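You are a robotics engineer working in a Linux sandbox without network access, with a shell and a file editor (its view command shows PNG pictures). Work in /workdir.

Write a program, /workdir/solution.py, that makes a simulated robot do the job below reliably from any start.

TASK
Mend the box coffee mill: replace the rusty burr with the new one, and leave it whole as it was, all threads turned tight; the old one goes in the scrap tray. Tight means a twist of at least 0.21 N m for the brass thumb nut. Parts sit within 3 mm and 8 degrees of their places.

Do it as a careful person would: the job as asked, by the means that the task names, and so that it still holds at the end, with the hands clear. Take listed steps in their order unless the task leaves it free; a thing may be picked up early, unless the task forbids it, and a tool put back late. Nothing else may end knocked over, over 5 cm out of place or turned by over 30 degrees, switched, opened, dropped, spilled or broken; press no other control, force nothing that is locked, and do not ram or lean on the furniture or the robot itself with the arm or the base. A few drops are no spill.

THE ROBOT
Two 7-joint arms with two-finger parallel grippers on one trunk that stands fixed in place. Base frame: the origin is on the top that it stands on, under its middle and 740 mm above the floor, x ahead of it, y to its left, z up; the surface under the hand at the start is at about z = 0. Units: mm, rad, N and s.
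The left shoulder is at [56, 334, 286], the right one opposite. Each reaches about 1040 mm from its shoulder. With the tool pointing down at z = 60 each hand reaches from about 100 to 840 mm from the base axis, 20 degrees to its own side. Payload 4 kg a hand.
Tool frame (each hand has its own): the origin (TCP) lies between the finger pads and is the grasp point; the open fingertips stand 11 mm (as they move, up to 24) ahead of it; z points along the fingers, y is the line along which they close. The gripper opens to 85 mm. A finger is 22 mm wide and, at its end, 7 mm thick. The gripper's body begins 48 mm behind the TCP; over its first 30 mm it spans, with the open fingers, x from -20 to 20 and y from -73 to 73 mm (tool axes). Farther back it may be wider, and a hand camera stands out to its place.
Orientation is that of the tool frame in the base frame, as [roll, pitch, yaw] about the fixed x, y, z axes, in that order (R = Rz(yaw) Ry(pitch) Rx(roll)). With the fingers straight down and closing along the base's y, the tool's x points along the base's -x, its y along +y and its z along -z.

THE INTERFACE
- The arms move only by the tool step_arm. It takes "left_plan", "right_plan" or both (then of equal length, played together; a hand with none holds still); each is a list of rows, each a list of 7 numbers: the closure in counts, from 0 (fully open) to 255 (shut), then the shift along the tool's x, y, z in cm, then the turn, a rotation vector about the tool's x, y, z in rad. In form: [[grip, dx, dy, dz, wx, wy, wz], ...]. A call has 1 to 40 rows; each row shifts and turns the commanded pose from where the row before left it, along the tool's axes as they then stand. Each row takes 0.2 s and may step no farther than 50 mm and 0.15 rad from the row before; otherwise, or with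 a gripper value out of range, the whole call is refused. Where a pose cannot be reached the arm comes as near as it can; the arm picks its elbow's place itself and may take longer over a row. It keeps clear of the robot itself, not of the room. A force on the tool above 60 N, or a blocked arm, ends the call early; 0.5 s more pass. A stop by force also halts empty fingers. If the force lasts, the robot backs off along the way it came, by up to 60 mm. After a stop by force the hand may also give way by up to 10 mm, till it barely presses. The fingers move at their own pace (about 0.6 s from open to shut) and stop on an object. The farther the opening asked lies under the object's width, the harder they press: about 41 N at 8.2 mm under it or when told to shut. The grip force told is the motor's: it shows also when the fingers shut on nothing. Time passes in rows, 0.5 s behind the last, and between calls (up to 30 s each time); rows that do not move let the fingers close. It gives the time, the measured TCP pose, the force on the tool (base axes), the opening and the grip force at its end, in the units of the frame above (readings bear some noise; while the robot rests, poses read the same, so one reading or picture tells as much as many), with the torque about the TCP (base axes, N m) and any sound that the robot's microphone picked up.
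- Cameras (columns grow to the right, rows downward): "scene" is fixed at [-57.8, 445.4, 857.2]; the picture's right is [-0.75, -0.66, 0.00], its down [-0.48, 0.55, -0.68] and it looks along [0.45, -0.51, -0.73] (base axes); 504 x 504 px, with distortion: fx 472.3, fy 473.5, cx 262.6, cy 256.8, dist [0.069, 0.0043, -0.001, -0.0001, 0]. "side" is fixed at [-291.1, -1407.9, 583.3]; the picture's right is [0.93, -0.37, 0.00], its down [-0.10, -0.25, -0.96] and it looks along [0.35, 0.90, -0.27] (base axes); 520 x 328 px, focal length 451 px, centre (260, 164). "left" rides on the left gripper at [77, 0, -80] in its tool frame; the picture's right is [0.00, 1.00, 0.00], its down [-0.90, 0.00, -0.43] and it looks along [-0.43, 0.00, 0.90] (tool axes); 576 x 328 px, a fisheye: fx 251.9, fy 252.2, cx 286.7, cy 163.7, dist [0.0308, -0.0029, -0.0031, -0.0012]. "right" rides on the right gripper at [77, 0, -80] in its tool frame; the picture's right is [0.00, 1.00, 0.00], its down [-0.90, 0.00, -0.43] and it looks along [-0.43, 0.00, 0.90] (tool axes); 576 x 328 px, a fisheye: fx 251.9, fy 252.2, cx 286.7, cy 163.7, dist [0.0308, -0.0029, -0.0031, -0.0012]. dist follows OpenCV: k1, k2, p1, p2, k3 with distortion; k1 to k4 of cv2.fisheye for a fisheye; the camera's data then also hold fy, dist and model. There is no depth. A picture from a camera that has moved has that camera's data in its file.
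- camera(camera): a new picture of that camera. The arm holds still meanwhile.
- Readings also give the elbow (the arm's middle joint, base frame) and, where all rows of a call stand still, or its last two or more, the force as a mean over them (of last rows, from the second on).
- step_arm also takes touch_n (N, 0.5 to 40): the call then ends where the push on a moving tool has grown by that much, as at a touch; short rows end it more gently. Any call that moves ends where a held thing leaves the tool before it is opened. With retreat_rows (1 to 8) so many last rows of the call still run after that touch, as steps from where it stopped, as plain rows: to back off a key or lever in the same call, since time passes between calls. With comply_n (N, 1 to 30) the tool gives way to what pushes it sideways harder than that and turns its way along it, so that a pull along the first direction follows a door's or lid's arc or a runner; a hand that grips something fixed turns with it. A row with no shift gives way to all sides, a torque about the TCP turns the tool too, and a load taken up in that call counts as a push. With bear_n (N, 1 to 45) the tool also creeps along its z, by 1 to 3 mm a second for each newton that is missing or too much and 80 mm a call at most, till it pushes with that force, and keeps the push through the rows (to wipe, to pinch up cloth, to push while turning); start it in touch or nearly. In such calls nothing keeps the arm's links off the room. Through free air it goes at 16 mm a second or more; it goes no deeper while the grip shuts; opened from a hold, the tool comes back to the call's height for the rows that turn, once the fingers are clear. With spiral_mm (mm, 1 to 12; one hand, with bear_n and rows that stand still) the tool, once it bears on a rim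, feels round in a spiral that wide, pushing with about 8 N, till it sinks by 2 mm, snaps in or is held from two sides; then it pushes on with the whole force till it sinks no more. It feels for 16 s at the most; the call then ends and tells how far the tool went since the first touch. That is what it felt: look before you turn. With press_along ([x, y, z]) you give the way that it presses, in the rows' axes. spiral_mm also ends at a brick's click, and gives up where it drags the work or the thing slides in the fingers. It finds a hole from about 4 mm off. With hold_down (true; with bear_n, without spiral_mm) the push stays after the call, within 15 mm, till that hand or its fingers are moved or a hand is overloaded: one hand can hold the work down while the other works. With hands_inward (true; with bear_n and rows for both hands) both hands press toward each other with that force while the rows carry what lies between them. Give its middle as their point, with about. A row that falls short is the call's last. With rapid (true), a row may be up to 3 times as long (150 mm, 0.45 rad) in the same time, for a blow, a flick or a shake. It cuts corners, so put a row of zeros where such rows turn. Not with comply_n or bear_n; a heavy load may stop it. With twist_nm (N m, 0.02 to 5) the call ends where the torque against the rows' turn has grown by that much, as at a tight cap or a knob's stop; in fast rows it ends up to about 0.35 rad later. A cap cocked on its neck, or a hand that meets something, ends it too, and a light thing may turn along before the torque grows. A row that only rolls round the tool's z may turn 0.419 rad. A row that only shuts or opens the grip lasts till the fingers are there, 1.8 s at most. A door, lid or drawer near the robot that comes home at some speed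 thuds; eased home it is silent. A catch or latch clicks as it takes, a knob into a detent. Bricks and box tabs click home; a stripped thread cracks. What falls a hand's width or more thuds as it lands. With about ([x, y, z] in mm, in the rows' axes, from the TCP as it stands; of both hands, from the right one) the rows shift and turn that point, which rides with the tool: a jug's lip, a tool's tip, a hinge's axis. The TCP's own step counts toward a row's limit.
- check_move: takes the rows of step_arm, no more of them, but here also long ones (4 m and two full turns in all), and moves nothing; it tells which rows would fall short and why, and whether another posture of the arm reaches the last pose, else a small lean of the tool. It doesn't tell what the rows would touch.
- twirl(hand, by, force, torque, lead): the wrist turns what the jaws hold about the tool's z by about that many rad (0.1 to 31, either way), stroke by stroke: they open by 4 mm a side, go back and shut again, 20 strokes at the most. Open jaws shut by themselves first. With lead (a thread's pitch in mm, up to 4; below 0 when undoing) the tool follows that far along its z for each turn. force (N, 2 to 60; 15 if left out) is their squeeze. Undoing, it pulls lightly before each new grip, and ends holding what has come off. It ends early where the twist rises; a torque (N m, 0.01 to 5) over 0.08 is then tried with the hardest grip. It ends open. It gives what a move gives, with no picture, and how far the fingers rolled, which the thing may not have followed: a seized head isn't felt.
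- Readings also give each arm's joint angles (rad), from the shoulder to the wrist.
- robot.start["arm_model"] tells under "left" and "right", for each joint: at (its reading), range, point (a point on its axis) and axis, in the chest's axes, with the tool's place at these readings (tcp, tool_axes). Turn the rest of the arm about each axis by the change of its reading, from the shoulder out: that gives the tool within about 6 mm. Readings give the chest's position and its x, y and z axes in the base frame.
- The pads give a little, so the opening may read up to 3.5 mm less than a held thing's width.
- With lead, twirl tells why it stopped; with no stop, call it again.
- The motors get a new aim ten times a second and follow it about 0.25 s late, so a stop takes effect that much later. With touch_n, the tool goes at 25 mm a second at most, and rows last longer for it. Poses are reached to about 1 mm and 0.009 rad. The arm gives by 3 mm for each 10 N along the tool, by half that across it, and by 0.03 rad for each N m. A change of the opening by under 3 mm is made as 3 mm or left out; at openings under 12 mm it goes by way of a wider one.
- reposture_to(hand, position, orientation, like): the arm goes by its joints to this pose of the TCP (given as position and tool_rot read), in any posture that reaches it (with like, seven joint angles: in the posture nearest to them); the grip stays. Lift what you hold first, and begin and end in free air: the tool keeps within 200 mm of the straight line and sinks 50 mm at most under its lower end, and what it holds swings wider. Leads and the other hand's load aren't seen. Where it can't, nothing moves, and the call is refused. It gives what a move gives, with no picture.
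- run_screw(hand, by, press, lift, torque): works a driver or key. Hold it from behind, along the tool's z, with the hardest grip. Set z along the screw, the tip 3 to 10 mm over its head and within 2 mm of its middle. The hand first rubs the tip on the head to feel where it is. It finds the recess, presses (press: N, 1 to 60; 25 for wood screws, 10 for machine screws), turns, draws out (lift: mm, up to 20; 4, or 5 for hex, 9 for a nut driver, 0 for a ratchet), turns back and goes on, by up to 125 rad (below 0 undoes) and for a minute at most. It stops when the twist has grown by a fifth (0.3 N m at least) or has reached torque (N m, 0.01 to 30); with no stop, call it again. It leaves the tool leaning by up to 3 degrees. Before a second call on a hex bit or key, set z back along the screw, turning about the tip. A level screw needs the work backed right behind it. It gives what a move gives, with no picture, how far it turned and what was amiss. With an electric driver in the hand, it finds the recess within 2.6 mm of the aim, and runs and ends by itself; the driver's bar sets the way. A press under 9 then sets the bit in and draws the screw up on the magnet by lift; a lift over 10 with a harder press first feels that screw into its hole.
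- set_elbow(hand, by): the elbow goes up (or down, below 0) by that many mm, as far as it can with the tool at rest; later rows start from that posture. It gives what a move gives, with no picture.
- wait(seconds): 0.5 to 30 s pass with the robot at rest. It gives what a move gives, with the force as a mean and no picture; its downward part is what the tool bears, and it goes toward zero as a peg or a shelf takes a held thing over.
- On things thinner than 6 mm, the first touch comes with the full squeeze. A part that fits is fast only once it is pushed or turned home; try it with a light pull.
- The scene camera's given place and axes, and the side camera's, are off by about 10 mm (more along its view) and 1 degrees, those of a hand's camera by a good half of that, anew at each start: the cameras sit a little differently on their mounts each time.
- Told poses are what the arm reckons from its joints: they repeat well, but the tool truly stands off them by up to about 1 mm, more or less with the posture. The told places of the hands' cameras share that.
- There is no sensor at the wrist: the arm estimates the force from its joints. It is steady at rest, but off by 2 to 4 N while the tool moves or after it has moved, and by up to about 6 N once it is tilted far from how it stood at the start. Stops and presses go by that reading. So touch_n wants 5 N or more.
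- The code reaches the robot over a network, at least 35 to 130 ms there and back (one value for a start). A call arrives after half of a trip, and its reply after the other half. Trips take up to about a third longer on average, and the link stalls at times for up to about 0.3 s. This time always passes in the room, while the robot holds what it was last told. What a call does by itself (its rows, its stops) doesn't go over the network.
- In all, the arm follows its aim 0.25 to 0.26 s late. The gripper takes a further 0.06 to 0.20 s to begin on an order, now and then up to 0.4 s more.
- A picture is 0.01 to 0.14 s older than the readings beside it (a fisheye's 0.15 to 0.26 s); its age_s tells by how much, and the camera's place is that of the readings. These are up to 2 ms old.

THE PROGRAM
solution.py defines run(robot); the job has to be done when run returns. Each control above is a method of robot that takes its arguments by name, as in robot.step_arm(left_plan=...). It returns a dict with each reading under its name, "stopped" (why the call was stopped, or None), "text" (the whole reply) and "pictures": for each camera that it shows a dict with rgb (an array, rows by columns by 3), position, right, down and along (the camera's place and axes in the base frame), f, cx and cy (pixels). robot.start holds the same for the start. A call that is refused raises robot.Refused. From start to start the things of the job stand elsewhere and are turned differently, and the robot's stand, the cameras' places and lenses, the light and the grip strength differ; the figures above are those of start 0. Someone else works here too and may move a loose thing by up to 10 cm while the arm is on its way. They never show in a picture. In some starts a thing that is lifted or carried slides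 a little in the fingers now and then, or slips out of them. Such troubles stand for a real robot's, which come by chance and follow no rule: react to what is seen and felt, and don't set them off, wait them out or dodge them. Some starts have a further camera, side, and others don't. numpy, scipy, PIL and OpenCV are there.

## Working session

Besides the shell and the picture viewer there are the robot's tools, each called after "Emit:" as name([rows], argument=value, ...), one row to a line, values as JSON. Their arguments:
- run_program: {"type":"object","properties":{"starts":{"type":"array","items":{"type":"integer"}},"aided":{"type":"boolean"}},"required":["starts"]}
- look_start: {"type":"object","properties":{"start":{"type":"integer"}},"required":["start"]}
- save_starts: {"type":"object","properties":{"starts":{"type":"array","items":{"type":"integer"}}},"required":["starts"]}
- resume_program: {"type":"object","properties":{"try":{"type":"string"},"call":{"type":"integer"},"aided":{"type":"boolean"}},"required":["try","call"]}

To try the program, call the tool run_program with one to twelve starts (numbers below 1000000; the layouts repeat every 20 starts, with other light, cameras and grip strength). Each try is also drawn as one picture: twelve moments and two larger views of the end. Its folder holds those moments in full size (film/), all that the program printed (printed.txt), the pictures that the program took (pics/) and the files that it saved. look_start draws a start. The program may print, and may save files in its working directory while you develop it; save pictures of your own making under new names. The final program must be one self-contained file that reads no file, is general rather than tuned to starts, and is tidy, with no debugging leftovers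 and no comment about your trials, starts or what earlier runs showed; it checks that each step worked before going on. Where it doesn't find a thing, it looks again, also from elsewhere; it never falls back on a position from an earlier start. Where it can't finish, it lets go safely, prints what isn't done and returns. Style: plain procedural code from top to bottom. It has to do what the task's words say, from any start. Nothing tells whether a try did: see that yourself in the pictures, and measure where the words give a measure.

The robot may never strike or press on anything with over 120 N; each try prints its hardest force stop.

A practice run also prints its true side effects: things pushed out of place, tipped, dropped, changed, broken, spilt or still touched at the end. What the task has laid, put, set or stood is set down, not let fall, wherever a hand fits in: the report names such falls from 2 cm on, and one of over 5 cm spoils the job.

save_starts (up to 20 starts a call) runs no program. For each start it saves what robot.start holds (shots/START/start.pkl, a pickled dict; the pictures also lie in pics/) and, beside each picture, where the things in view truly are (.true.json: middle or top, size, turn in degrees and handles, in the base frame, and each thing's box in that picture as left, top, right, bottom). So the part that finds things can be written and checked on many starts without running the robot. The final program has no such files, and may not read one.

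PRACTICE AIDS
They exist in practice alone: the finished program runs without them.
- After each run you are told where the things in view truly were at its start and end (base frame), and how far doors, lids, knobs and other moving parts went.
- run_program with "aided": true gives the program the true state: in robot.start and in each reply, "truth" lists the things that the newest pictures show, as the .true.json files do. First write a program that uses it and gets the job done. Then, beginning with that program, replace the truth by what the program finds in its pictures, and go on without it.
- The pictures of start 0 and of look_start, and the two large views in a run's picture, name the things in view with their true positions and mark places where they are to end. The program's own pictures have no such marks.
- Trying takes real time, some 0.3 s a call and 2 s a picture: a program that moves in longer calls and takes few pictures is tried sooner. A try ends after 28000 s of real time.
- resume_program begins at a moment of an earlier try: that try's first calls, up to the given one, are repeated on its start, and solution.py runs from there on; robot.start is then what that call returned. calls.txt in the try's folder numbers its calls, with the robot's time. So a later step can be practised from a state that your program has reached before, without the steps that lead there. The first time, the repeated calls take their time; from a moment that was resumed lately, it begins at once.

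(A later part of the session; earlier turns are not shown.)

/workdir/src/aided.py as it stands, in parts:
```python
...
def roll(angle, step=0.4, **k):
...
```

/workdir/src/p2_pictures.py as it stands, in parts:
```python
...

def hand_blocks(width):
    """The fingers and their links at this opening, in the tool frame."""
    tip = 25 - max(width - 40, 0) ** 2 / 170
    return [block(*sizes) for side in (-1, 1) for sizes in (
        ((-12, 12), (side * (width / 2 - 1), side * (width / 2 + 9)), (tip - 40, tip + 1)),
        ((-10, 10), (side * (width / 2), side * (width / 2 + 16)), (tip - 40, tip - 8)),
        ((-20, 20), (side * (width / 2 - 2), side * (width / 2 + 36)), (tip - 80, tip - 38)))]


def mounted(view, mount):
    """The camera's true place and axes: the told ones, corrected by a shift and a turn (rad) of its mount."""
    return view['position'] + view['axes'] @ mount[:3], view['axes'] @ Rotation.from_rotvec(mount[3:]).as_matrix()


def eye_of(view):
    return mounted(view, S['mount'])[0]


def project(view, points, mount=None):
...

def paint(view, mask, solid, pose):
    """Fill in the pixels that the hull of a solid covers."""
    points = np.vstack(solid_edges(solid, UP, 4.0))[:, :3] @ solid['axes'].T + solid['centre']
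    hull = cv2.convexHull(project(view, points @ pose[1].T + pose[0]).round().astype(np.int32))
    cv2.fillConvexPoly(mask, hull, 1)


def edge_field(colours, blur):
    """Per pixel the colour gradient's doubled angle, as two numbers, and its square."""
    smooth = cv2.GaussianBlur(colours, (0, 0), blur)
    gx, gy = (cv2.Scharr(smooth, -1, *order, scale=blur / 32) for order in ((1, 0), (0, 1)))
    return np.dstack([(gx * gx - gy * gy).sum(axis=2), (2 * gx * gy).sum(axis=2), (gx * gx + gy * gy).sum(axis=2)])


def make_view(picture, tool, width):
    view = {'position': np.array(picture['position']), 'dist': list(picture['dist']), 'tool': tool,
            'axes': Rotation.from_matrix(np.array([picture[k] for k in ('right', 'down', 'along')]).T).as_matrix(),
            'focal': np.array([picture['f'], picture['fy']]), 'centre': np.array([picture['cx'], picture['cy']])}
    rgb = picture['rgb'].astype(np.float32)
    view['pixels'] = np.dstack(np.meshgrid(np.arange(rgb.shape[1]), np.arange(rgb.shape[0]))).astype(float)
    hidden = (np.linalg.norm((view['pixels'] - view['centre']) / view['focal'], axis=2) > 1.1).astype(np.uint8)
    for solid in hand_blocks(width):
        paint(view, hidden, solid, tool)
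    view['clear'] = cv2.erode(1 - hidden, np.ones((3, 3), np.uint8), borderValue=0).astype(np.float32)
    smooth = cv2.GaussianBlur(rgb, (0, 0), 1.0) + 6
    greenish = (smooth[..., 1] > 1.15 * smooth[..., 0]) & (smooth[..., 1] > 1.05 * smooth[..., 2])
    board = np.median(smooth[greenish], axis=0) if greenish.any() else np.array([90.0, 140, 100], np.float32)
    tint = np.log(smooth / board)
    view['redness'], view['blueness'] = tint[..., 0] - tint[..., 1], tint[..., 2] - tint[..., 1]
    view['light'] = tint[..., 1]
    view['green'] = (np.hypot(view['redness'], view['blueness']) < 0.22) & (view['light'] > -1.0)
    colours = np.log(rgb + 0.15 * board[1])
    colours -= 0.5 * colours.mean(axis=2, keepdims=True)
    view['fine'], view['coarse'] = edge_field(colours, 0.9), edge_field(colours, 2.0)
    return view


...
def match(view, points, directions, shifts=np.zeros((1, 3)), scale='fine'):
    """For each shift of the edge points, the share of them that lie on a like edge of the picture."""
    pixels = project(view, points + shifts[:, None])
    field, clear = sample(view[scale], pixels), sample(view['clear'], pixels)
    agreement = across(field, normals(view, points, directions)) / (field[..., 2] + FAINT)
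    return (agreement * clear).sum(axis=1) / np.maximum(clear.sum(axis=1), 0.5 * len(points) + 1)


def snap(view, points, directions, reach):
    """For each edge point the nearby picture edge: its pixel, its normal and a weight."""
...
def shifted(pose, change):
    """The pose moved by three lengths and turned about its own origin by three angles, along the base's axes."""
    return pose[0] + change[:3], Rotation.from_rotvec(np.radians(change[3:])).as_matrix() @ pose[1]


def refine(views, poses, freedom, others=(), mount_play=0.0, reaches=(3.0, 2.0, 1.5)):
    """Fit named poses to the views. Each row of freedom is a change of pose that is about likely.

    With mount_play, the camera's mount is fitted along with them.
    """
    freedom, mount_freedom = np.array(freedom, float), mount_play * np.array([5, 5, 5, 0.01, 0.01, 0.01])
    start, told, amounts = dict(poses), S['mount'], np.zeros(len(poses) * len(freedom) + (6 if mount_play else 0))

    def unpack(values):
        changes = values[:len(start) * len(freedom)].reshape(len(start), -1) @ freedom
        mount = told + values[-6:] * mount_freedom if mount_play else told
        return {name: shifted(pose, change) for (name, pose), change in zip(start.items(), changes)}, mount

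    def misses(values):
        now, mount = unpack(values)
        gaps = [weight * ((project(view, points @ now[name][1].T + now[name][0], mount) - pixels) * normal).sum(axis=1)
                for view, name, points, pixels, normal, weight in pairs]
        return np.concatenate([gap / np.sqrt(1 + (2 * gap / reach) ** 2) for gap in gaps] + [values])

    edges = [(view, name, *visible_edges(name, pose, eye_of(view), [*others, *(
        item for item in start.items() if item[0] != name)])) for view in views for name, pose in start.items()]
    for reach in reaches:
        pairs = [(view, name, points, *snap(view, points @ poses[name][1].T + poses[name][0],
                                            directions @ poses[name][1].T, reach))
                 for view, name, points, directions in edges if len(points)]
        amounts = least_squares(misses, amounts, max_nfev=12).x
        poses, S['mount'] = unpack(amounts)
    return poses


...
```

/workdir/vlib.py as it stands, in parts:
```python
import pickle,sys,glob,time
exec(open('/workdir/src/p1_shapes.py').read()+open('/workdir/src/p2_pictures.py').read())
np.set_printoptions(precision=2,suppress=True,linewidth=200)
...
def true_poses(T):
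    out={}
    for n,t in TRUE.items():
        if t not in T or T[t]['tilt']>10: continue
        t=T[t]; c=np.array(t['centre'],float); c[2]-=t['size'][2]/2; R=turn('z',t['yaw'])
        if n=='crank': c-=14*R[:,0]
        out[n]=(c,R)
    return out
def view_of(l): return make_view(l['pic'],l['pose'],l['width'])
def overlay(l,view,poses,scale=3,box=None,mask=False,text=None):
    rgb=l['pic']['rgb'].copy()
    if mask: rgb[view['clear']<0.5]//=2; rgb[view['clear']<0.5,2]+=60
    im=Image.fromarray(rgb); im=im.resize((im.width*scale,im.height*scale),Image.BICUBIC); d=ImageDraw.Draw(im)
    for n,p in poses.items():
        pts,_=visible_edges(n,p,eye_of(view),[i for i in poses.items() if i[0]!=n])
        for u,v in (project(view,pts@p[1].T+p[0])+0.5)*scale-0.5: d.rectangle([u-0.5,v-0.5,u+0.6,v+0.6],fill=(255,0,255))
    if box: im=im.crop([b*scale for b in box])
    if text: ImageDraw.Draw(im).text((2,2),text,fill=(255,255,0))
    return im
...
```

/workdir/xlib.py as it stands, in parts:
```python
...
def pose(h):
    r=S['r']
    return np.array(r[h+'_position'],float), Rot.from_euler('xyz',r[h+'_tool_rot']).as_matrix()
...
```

View /tmp/a.png

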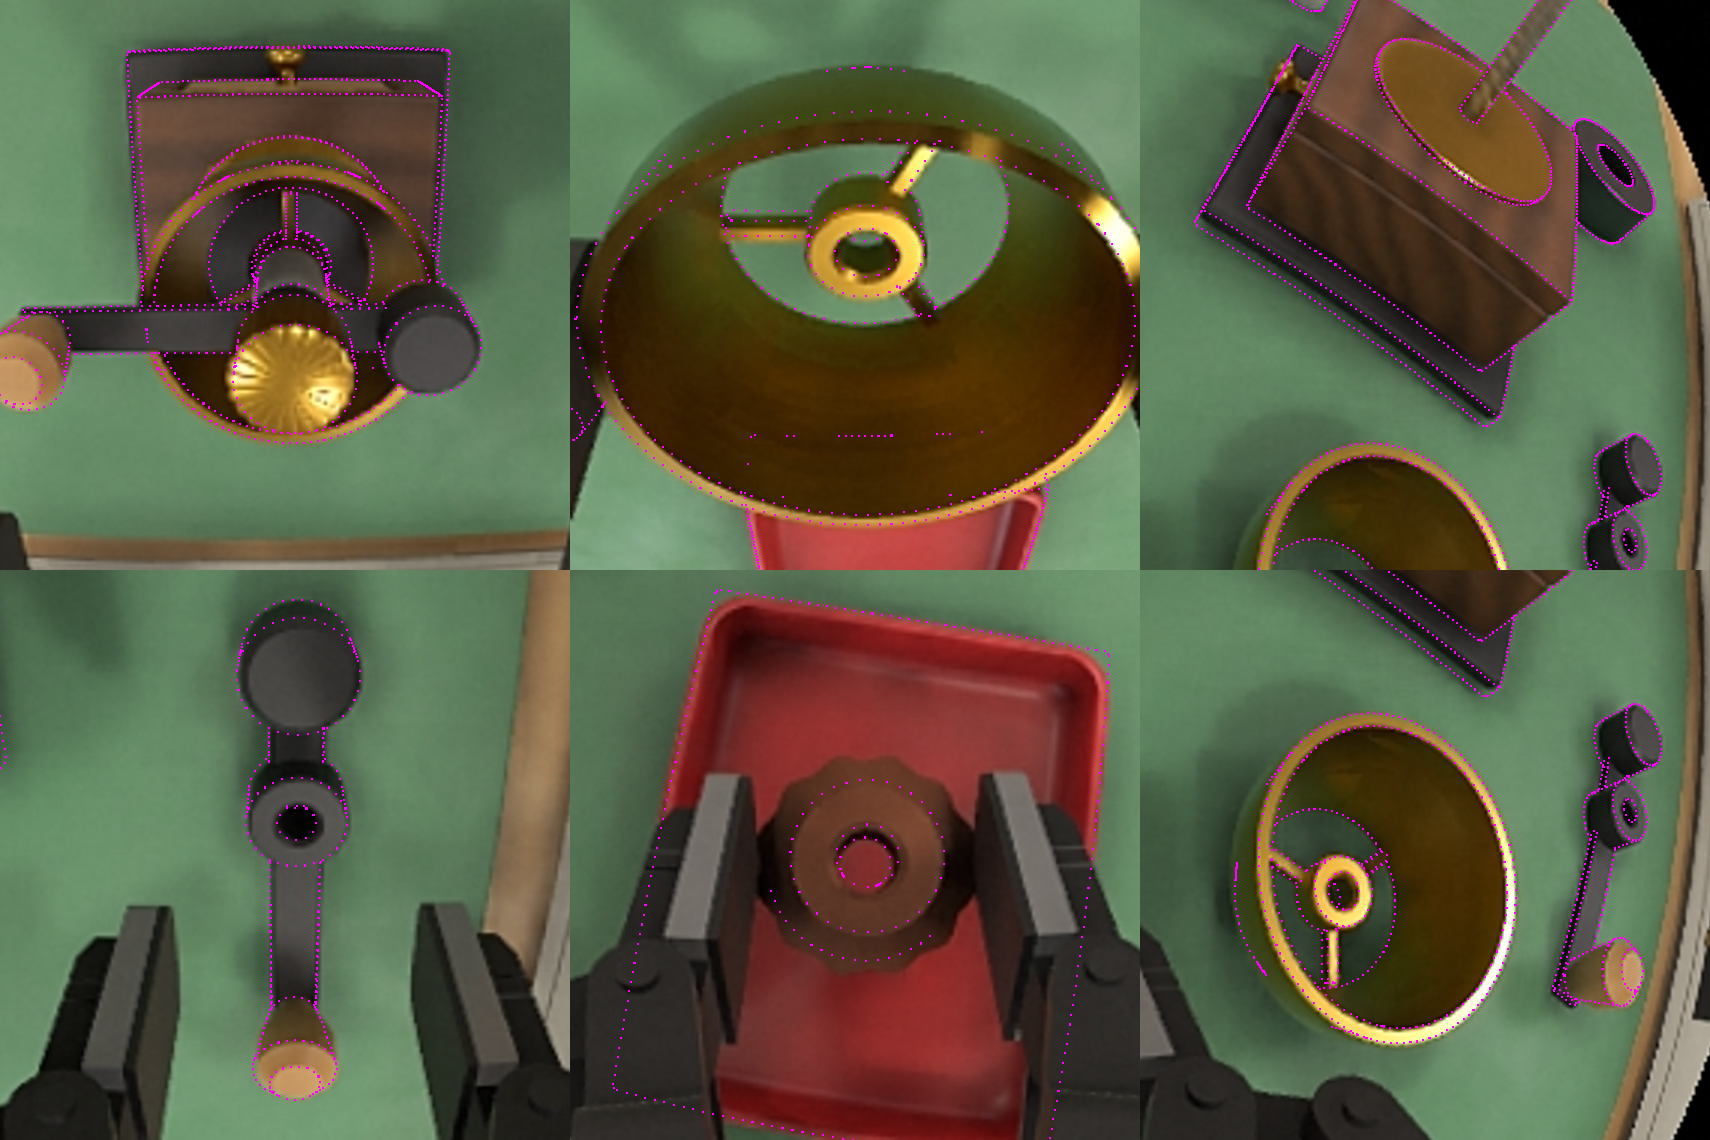

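```bash
cd /workdir/src && cat > p1_shapes.py <<'E'
"""Replace the rusty burr of the box coffee mill, with the right arm and its hand camera.

Lengths are in mm, angles in degrees unless they say otherwise. A pose is (position, rotation matrix).
Each thing has a small solid model, which is matched to the edges in the pictures and keeps the hand off it.
"""
import cv2
import numpy as np
from scipy.optimize import least_squares
from scipy.spatial.transform import Rotation

UP = np.array([0.0, 0.0, 1.0])
BOARD_TOP = 8.0
TRAY_FLOOR = 12.0
SHAFT_TOP = 160.0

S = {}  # what the program knows as it goes


# ---------------------------------------------------------------- shapes

def turn(axis, degrees):
    return Rotation.from_euler(axis, degrees, degrees=True).as_matrix()


def heading(direction):
    return np.degrees(np.arctan2(direction[1], direction[0]))


def tilt_of(pose):
    return np.degrees(np.arccos(np.clip(pose[1][2, 2], -1, 1)))


def wrap(angle, period=360.0):
    return (angle + period / 2) % period - period / 2


def apart(a, b):
    return np.hypot(a[0] - b[0], a[1] - b[1])


def at_height(point, z):
    return np.array([point[0], point[1], z], float)


def placed(pose, points):
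    return points @ pose[1].T + pose[0]


def lathe(profile, x=0.0):
    """A solid of revolution about an upright axis at x, from its closed outline of (radius, height)."""
    profile = np.array(profile, float)
    outline = np.where(profile[:, :1] == 0, profile - [30, 0], profile)
    mask = np.zeros((int(profile[:, 1].max() + 70) * 4, int(profile[:, 0].max() + 70) * 4), np.uint8)
    cv2.fillPoly(mask, [np.round((outline + 30) * 4).astype(np.int32)], 1)
    depth = cv2.distanceTransform(1 - mask, cv2.DIST_L2, 5) - cv2.distanceTransform(mask, cv2.DIST_L2, 5)
    return {'profile': profile, 'depth': depth / 4, 'pose': (np.array([x, 0, 0]), np.eye(3))}


def block(xs, ys, zs, yaw=0.0):
    low, high = np.array([xs, ys, zs], float).T
    return {'half': abs(high - low) / 2, 'pose': (turn('z', yaw) @ (low + high) / 2, turn('z', yaw))}


BURR = [lathe([(4.5, 0), (17.6, 0), (11.2, 24), (4.7, 24)])]
SHAPES = {
    'mill': [block((-62, 62), (-62, 62), (0, 8)), block((-50, 50), (-50, 50), (8, 56)),
             lathe([(0, 56), (36, 56), (36, 58), (0, 58)]), lathe([(0, 58), (3.9, 58), (3.9, 152), (0, 152)])],
    'tray': [block((-55, 55), (side * 42, side * 44.5), (0, 23.5)) for side in (-1, 1)]
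            + [block((side * 52, side * 55), (-42, 42), (0, 23.5)) for side in (-1, 1)],
    'old burr': BURR,
    'new burr': BURR,
    'ring': [lathe([(21, 0), (28, 0), (28, 26), (12.2, 26)])],
    'hopper': [lathe([(25.2, 0), (28, 0), (33.5, 8), (37.2, 18), (39.3, 28), (40, 36),
                      (36.8, 36), (36.2, 28), (34, 18), (30.3, 8)]),
               lathe([(5, 0), (9.4, 0), (9.4, 10), (5, 10)])]
              + [block((9.4, 25), (-1.6, 1.6), (0, 3), yaw) for yaw in (0, 120, 240)],
    'sleeve': [lathe([(4.6, 0), (10, 0), (10, 32), (4.6, 32)])],
    'crank': [lathe([(4.3, 0), (11, 0), (11, 14), (4.3, 14)]), lathe([(0, 0), (12, 0), (12, 18), (0, 18)], -33),
              block((9, 70), (-6, 6), (1, 5)), block((-23, -9), (-6, 6), (1, 5)),
              lathe([(0, 5), (6.5, 5), (10.3, 25.5), (6.2, 30), (0, 30)], 63.7)],
    'nut': [lathe([(4.5, 0), (13.6, 0), (13.6, 17.3), (0, 17.3), (0, 14), (4.5, 14)])],
}


def distance(shape, pose, points):
    """How far the points lie outside the shape at this pose; below 0 inside."""
    points, nearest = (points - pose[0]) @ pose[1], np.inf
    for solid in shape:
        local = (points - solid['pose'][0]) @ solid['pose'][1]
        if 'half' in solid:
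            over = abs(local) - solid['half']
            gap = np.linalg.norm(np.maximum(over, 0), axis=-1) + np.minimum(over.max(axis=-1), 0)
        else:
            rows, columns = solid['depth'].shape
            row = np.clip((local[..., 2] + 30) * 4 + 0.5, 0, rows - 1).astype(int)
            column = np.minimum((np.hypot(local[..., 0], local[..., 1]) + 30) * 4 + 0.5, columns - 1).astype(int)
            gap = solid['depth'][row, column]
        nearest = np.minimum(nearest, gap)
    return nearest


def line(start, end, spacing):
    length = np.linalg.norm(end - start)
    count = max(1, int(length / spacing))
    points = start + np.outer((np.arange(count) + 0.5) / count, end - start)
    return np.hstack([points, np.tile((end - start) / length, (count, 1))])


def lathe_edges(profile, eye, spacing):
    """The sharp circles of a solid of revolution and its outline as seen from the eye."""
    edges = []
    for before, (r, z), after in zip(np.roll(profile, 1, axis=0), profile, np.roll(profile, -1, axis=0)):
        if r == 0:
            continue
        back, on = [r, z] - before, after - [r, z]
        a = np.linspace(0, 2 * np.pi, max(12, int(2 * np.pi * r / spacing)), endpoint=False)
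        circle = np.stack([r * np.cos(a), r * np.sin(a), z + 0 * a, -np.sin(a), np.cos(a), 0 * a], axis=1)
        outward = eye[0] * np.cos(a) + eye[1] * np.sin(a) - r
        facing = [side[1] * outward - side[0] * (eye[2] - z) for side in (back, on)]
        sharp = back @ on < 0.8 * np.linalg.norm(back) * np.linalg.norm(on)
        edges.append(circle[sharp | (facing[0] * facing[1] < 0)])
        cosine = (r + on[0] / on[1] * (eye[2] - z)) / (np.hypot(eye[0], eye[1]) + 1e-6) if abs(on[1]) > 3 else 1
        for side in (-1, 1) if abs(cosine) < 1 else ():
            out = turn('z', heading(eye) + side * np.degrees(np.arccos(cosine)))[:, 0]
            edges.append(line(r * out + z * UP, after[0] * out + after[1] * UP, spacing))
    return edges


def all_edges(shape, eye=1000 * UP, spacing=4.0):
    """Points along a shape's edges and their directions, in its own frame."""
    points, directions = [], []
    for solid in shape:
        if 'half' in solid:
            edges = [line(solid['half'] * np.roll([-1, a, b], axis), solid['half'] * np.roll([1, a, b], axis), spacing)
                     for axis in range(3) for a in (-1, 1) for b in (-1, 1)]
        else:
            edges = lathe_edges(solid['profile'], (eye - solid['pose'][0]) @ solid['pose'][1], spacing)
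        edges = np.vstack(edges)
        points.append(placed(solid['pose'], edges[:, :3]))
        directions.append(edges[:, 3:] @ solid['pose'][1].T)
    return np.vstack(points), np.vstack(directions)


def visible_edges(shape, pose, eye, others=(), spacing=2.0):
    """Those edges that neither the thing itself nor the others, given as (shape, pose), hide from the eye."""
    points, directions = all_edges(shape, (eye - pose[0]) @ pose[1], spacing)
    starts = placed(pose, points)
    rays = (eye - starts) / np.linalg.norm(eye - starts, axis=1, keepdims=True)
    free = np.ones(len(points), bool)
    for steps in np.split(np.r_[np.arange(0.0, 6, 0.5), np.arange(6, 60, 1.5), np.arange(60, 160, 3)], [4, 20]):
        for other, place in [(shape, pose), *others]:
            probes = starts[free, None] + steps[:, None] * rays[free, None]
            free[free] = distance(other, place, probes).min(axis=1) > -0.45
    return points[free], directions[free]


def fingertip(opening):
    """How far the fingertips stand ahead of the TCP."""
    return np.sqrt(57 ** 2 - (opening / 2 - 6) ** 2) - 33


def finger_shape(opening):
    """The fingers and their links at this opening, in the tool frame."""
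    tip, inner = fingertip(opening), opening / 2
    return [block(xs, (side * ys[0], side * ys[1]), zs) for side in (-1, 1) for xs, ys, zs in (
        ((-11, 11), (inner, inner + 7.5), (tip - 38, tip)),
        ((-8, 8), (inner + 7, inner + 15), (tip - 38, tip - 8)),
        ((-19, 19), (inner, inner + 34), (tip - 72, tip - 38)))]


HAND_BODY = [block((-20, 20), (-65, 65), (-80, -48)), block((-38, 38), (-55, 55), (-150, -80)),
             block((40, 100), (-22, 22), (-120, -65)), block((-48, 48), (-48, 48), (-350, -150))]
E
python - <<'E'
s=open('p2_pictures.py').read()
a=s.index('def hand_blocks'); b=s.index('def mounted')
s=s[:a]+s[b:]
a=s.index('def paint'); b=s.index('def edge_field')
s=s[:a]+'''def covered(view, shape, pose, margin):
    """The pixels that a shape covers, with a margin of so many pixels."""
    mask = np.zeros(view['pixels'].shape[:2], np.uint8)
    for solid in shape:
        corners = project(view, placed(pose, all_edges([solid])[0]))
        cv2.fillConvexPoly(mask, cv2.convexHull(corners.round().astype(np.int32)), 1)
    return cv2.dilate(mask, np.ones((2 * margin + 1, 2 * margin + 1), np.uint8)) > 0


'''+s[b:]
a=s.index('def make_view'); b=s.index('    smooth = cv2.GaussianBlur(rgb')
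s=s[:a]+'''def make_view(picture, tool, opening):
    """A picture with its camera, the pixels that the fingers leave clear, its tints beside the board's, its edges."""
    rgb = picture['rgb'].astype(np.float32)
    view = {'position': np.array(picture['position']), 'dist': list(picture['dist']),
            'axes': Rotation.from_matrix(np.array([picture[k] for k in ('right', 'down', 'along')]).T).as_matrix(),
            'focal': np.array([picture['f'], picture['fy']]), 'centre': np.array([picture['cx'], picture['cy']]),
            'pixels': np.dstack(np.meshgrid(np.arange(rgb.shape[1]), np.arange(rgb.shape[0])))}
    lit = np.linalg.norm((view['pixels'] - view['centre']) / view['focal'], axis=2) < 1.1
    fingers = covered(view, finger_shape(opening), tool, 3 if S['mount'].any() else 20)
    view['clear'] = (lit & ~fingers).astype(np.float32)
'''+s[b:]
a=s.index('def refine')
s=s[:a]+'''def refine(views, shape, pose, freedom, others=(), reaches=(3.0, 2.0, 1.5), hints=None):
    """Fit a pose to the views. Each row of freedom is a change of the pose that is about likely.

    Hints are the poses at which the single views seem to show the thing; with them the camera's mount is fitted too.
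    """
    freedom, start, told = np.array(freedom, float), pose, S['mount']
    amounts = np.zeros(len(freedom) + (6 if hints else 0))

    def unpack(values):
        mount = told + values[-6:] * [5, 5, 5, 0.01, 0.01, 0.01] if hints else told
        return shifted(start, values[:len(freedom)] @ freedom), mount

    def misses(values):
        now, mount = unpack(values)
        gaps = np.concatenate([weight * ((project(view, placed(now, points), mount) - pixels) * normal).sum(axis=1)
                               for view, (points, _), (pixels, normal, weight) in zip(views, edges, found)])
        return np.concatenate([gaps / (1 + (3 * gaps / reach) ** 2) ** 0.25, values])

    edges = [visible_edges(shape, pose, eye_of(view), others) for view in views]
    if min(len(points) for points, _ in edges) < 8:
        return pose
    seeming = hints or [pose] * len(views)
    for reach in reaches:
        found = [snap(view, placed(seen, points), directions @ seen[1].T, reach)
                 for view, seen, (points, directions) in zip(views, seeming, edges)]
        amounts = least_squares(misses, amounts, max_nfev=15, ftol=1e-4).x
        pose, S['mount'] = unpack(amounts)
        seeming = [pose] * len(views)
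    return pose


def likeness(view, shape, pose, others=()):
    points, directions = visible_edges(shape, pose, eye_of(view), others)
    return match(view, placed(pose, points), directions @ pose[1].T)[0] if len(points) >= 8 else 0.0


SLIDING = np.diag([3.0, 3, 0.3, 0.1, 0.1, 5])


def search(view, shape, pose, radius, yaws=(0,), others=()):
    """The likeness and pose of the best match within a level radius of a pose, turned by any of the yaws."""
    step = np.linalg.norm(eye_of(view) - pose[0]) / 120
    ticks = np.arange(-(radius // step), radius // step + 1) * step
    shifts = np.array([[x, y, 0] for x in ticks for y in ticks if np.hypot(x, y) <= radius])
    tries = []
    for yaw in yaws:
        turned = pose[0], turn('z', yaw) @ pose[1]
        points, directions = visible_edges(shape, turned, eye_of(view), others, 2.5 * step)
        if len(points) >= 8:
            scores = match(view, placed(turned, points), directions @ turned[1].T, shifts, 'coarse')
            tries.append((scores.max(), pose[0] + shifts[scores.argmax()], turned[1]))
    best = 0.0, pose
    for _, *rough in sorted(tries, key=lambda entry: -entry[0])[:3]:
        fitted = refine([view], shape, rough, SLIDING, others, (4.0, 3.0, 2.0, 1.5))
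        best = max(best, (likeness(view, shape, fitted, others), fitted), key=lambda entry: entry[0])
    return best
'''
open('p2_pictures.py','w').write(s)
E
cd /workdir && python - <<'E'
s=open('vlib.py').read()
s=s.replace("pts,_=visible_edges(n,p,eye_of(view),[i for i in poses.items() if i[0]!=n])","pts,_=visible_edges(SHAPES[n],p,eye_of(view),[(SHAPES[k],q) for k,q in poses.items() if k!=n])")
s=s.replace("        if n=='crank': c-=14*R[:,0]\n","        if n=='crank': c-=14*R[:,0]\n        if n=='hopper': R=turn('z',t['yaw']-90)\n")
s+='''
SEAT={'nut':148,'crank':134,'sleeve':102,'hopper':92,'ring':66,'old burr':66,'new burr':66}
def stack_shape(names):
    return SHAPES['mill']+[{**s,'pose':(s['pose'][0]+(SEAT[n]-8)*UP,s['pose'][1])} for n in names for s in SHAPES[n][:2 if n=='hopper' else 1]]
'''
open('vlib.py','w').write(s)
E
cat > t3.py <<'E'
exec(open('vlib.py').read())
MM={}
for k in (1,7):
    L=pickle.load(open(f'runs/015_start{k}/log.pkl','rb')); S['mount']=np.zeros(6)
    V=[view_of(l) for l in L[:4]]; P=true_poses(L[0]['truth']); sh=stack_shape(['old burr','ring','hopper','sleeve','crank','nut'])
    t=time.time(); sc,m=search(V[0],sh,(P['mill'][0]+[20,-25,0],np.eye(3)),60,range(0,90,10)); print('survey',sc,m[0]-P['mill'][0],heading(m[1][:,0]),time.time()-t)
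    H=[m]
    for v in V[1:]:
        t=time.time(); sc,h=search(v,sh,m,25); H.append(h); print(sc,h[0]-P['mill'][0],heading(h[1][:,0]),time.time()-t)
    t=time.time(); m=refine(V,sh,m,np.diag([10,10,1,.1,.1,5]),reaches=(6,5,4,4,3,3,2,2,2,1.5),hints=H)
    print(S['mount'][:3],np.degrees(S['mount'][3:]),m[0]-P['mill'][0],heading(m[1][:,0]),[round(likeness(v,sh,m),2) for v in V],time.time()-t); MM[k]=S['mount']
    for l in L[4:]:
        if l['cam']!='right' or l['tag'].startswith(('lost','tight','end')): continue
        kind,n=l['tag'].split(' ',1); P=true_poses(l['truth']); v=view_of(l)
        if n not in P: continue
        out=l['tag'].ljust(17); t=time.time()
        on=[q for q in SEAT if q in P and 'mill' in P and apart(P[q][0],P['mill'][0])<5 and P[q][0][2]<160]
        if kind in('shaft','seated') or n in on:
            sc,f=search(v,stack_shape(on),(P['mill'][0]+[6,-5,0],P['mill'][1]),20,others=[(SHAPES[n],P[n])] if kind=='shaft' else []); out+=' mill %.2f %s'%(sc,f[0]-P['mill'][0])
        oth=[(stack_shape([q for q in on if q!=n]),P['mill'])] if n in on else []
        sc,f=search(v,SHAPES[n],(P[n][0]+[6,-5,0],P[n][1]),20,others=oth); out+=' part %.2f %s %.1f'%(sc,f[0]-P[n][0],wrap(heading(f[1][:,0])-heading(P[n][1][:,0])))
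        print(out,'%.1fs'%(time.time()-t))
pickle.dump(MM,open('/tmp/mm.pkl','wb'))
E
OMP_NUM_THREADS=1 python t3.py
```

```text
survey 0.6800204422687023 [ 0.52 -2.76  0.18] 90.05181418162951 1.2845418453216553
0.7255808595124619 [ 2.38 -2.3   1.42] 90.38905595272826 0.2908809185028076
0.7453502256027618 [ 0.88 -4.92  1.15] 90.603048339463 0.21504878997802734
0.7501264490368308 [-0.89 -0.25  1.23] 90.24144485268273 0.27230358123779297
[-1.43 -3.35  3.32] [-0.07  0.45  0.89] [ 0.61 -1.08 -0.18] 89.5407323954471 [np.float64(0.68), np.float64(0.74), np.float64(0.75), np.float64(0.76)] 0.8102951049804688
hover nut         part 0.83 [-0.05  0.36 -0.13] -0.2 0.0s
parked nut        part 0.87 [ 0.21 -0.34 -0.  ] -0.0 0.0s
fetch crank       mill 0.72 [ 0.01 -0.86  0.01] part 0.72 [-0.13 -0.28 -0.26] -0.4 0.3s
hover crank       part 0.81 [-0.27 -0.47 -0.58] -0.4 0.1s
parked crank      part 0.79 [ 0.47 -0.68  0.07] -0.5 0.1s
fetch sleeve      mill 0.79 [ 0.19 -1.16  0.03] part 0.81 [ 0.01 -0.37  0.  ] -0.0 0.2s
hover sleeve      part 0.70 [ 0.57 -0.62 -0.08] 0.0 0.0s
parked sleeve     part 0.93 [ 0.54 -1.   -0.07] 0.3 0.0s
fetch hopper      mill 0.81 [ 0.11 -0.93  0.02] part 0.84 [-0.04 -0.65  0.11] -0.5 0.3s
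hover hopper      part 0.82 [ 0.03 -0.51  0.15] 0.3 0.1s
parked hopper     part 0.88 [-0.19 -0.65 -0.04] -0.8 0.1s
fetch ring        mill 0.91 [-1.04 -0.47 -0.3 ] part 0.98 [-0.88 -0.5  -0.01] 0.8 0.1s
hover ring        part 0.90 [-0.23 -0.14 -0.01] 1.4 0.0s
parked ring       part 0.87 [ 0.28 -0.66 -0.02] -0.6 0.0s
fetch old burr    mill 0.85 [-0.39 -0.63 -0.28] part 0.50 [ 2.38  4.55 -0.01] -0.0 0.1s
hover old burr    part 0.56 [ 0.12 -0.54 -0.09] -0.0 0.0s
parked old burr   part 0.73 [-0.35 -0.79  0.  ] -0.0 0.0s
fetch new burr    part 0.58 [-0.58 -0.96 -0.05] 0.0 0.0s
shaft new burr    mill 0.73 [-0.4  -0.57  0.04] part 0.52 [ 0.29  0.06 -0.11] -0.0 0.1s
seated new burr   mill 0.67 [-1.21 -0.81 -0.36] part 0.40 [ 3.57  2.81 -0.01] 0.0 0.1s
fetch ring        part 0.87 [-0.49 -0.68 -0.08] 0.0 0.0s
shaft ring        mill 0.41 [-1.12  0.02  0.06] part 0.85 [ 0.66 -0.34 -0.  ] -1.0 0.1s
seated ring       mill 0.88 [-1.02 -0.67 -0.39] part 0.93 [-0.16 -1.2  -0.05] -7.7 0.1s
fetch hopper      part 0.88 [ 0.15 -0.31 -0.32] -0.9 0.1s
shaft hopper      mill 0.78 [ 0.22 -0.84 -0.02] part 0.81 [0.5  0.27 0.07] 0.7 0.3s
seated hopper     mill 0.79 [ 0.39 -1.3  -0.07] part 0.84 [ 0.08 -0.66  0.16] -0.4 0.3s
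fetch sleeve      part 0.87 [ 0.27 -0.3  -0.1 ] -0.0 0.0s
shaft sleeve      mill 0.79 [-0.03 -1.25 -0.16] part 0.67 [-0.25 -0.07 -0.11] -0.0 0.2s
seated sleeve     mill 0.79 [ 0.42 -1.27 -0.26] part 0.79 [ 0.62 -0.75  0.  ] 0.0 0.2s
fetch crank       part 0.79 [ 0.27 -0.66  0.15] -0.5 0.1s
shaft crank       mill 0.84 [ 0.3  -1.37  0.02] part 0.67 [ 0.25 -1.13  0.05] -0.5 0.3s
seated crank      mill 0.71 [ 0.12 -0.94 -0.11] part 0.74 [ 0.07 -0.47 -0.06] -0.3 0.3s
fetch nut         part 0.86 [ 0.76 -0.24  0.01] -0.0 0.0s
shaft nut         mill 0.70 [-0.1  -0.88  0.08] part 0.68 [ 0.01 -0.34 -0.04] -0.0 0.4s
survey 0.6241637081863523 [-0.12  3.01  0.09] 89.9857663088083 1.3043243885040283
0.6934627988576707 [-0.58  0.92  0.8 ] 90.19024538506653 0.30124759674072266
0.7246874430733392 [-0.11 -0.61  1.15] 89.89179118022093 0.23488903045654297
0.7203520654082334 [ 0.35 -0.91  0.97] 90.05610498125006 0.31322669982910156
[ 0.79 -0.96  1.78] [-0.17 -0.35 -0.41] [-0.23 -0.    1.22] 90.44811177800769 [np.float64(0.63), np.float64(0.7), np.float64(0.74), np.float64(0.72)] 1.1786549091339111
hover nut         part 0.79 [-0.83 -0.04  0.02] -0.0 0.0s
parked nut        part 0.85 [-0.36 -0.15  0.02] 0.0 0.0s
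fetch crank       mill 0.72 [-0.57  0.92  0.7 ] part 0.71 [ 0.07 -0.47  0.17] 0.4 0.4s
hover crank       part 0.78 [-0.62 -0.24 -0.04] 0.8 0.1s
parked crank      part 0.78 [-1.1  -0.08  0.46] 0.7 0.1s
fetch sleeve      mill 0.78 [-0.26  1.17  0.61] part 0.81 [0.01 0.57 0.05] -0.0 0.3s
hover sleeve      part 0.66 [-0.15 -0.05 -0.06] 0.0 0.0s
parked sleeve     part 0.89 [-0.   -0.32  0.07] 0.0 0.0s
fetch hopper      mill 0.79 [-0.49  1.15  0.98] part 0.83 [-0.6   1.03  0.78] -0.3 0.4s
hover hopper      part 0.82 [-0.39  0.42  1.29] 0.3 0.2s
parked hopper     part 0.86 [-1.36  0.88  1.42] 0.2 0.1s
fetch ring        mill 0.88 [0.19 0.58 0.67] part 0.97 [ 0.11  0.32 -0.01] -0.0 0.2s
hover ring        part 0.83 [ 0.34 -0.62  0.2 ] -0.1 0.0s
parked ring       part 0.86 [ 0.57 -0.22 -0.03] -1.3 0.0s
fetch old burr    mill 0.84 [-0.2   0.75  0.42] part 0.54 [-0.31  6.01 -0.01] 0.0 0.2s
hover old burr    part 0.62 [-0.22 -0.13  0.06] -0.4 0.0s
parked old burr   part 0.72 [-0.13  0.11  0.01] -0.8 0.0s
fetch new burr    part 0.63 [ 0.34 -0.06  0.04] 0.0 0.0s
shaft new burr    mill 0.68 [1.09 0.93 0.48] part 0.47 [ 0.49 -1.37  0.05] -0.0 0.2s
seated new burr   mill 0.69 [-0.18 -0.58  0.42] part 0.42 [ 2.92  4.86 -0.  ] -0.1 0.2s
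fetch ring        part 0.17 [ 0.34  9.16 -0.01] -0.0 0.0s
fetch ring        part 0.84 [-0.44  0.45 -0.03] 2.1 0.0s
shaft ring        mill 0.44 [-0.12  1.81  0.18] part 0.87 [ 0.06 -0.07  0.18] 0.0 0.2s
seated ring       mill 0.84 [-0.12 -0.04  0.46] part 0.91 [-0.42 -0.13 -0.03] 2.3 0.2s
fetch hopper      part 0.86 [-0.93  0.42  0.08] -0.0 0.1s
shaft hopper      mill 0.75 [-0.68 -0.26 -0.01] part 0.81 [-0.18  0.75  1.17] 0.7 0.4s
seated hopper     mill 0.77 [-0.82 -0.04  0.6 ] part 0.82 [-0.9   0.98  0.44] 0.5 0.4s
fetch sleeve      part 0.90 [ 0.11 -0.14  0.06] 0.1 0.0s
shaft sleeve      mill 0.75 [-0.82 -0.02  0.56] part 0.63 [-0.13 -0.01  0.03] -0.0 0.3s
seated sleeve     mill 0.77 [-0.93 -0.03  0.53] part 0.76 [-0.73  0.53  0.04] 0.0 0.3s
fetch crank       part 0.77 [-1.23  0.43  0.53] 0.8 0.1s
fetch crank       part 0.77 [-1.   -0.29  0.48] 0.9 0.1s
```

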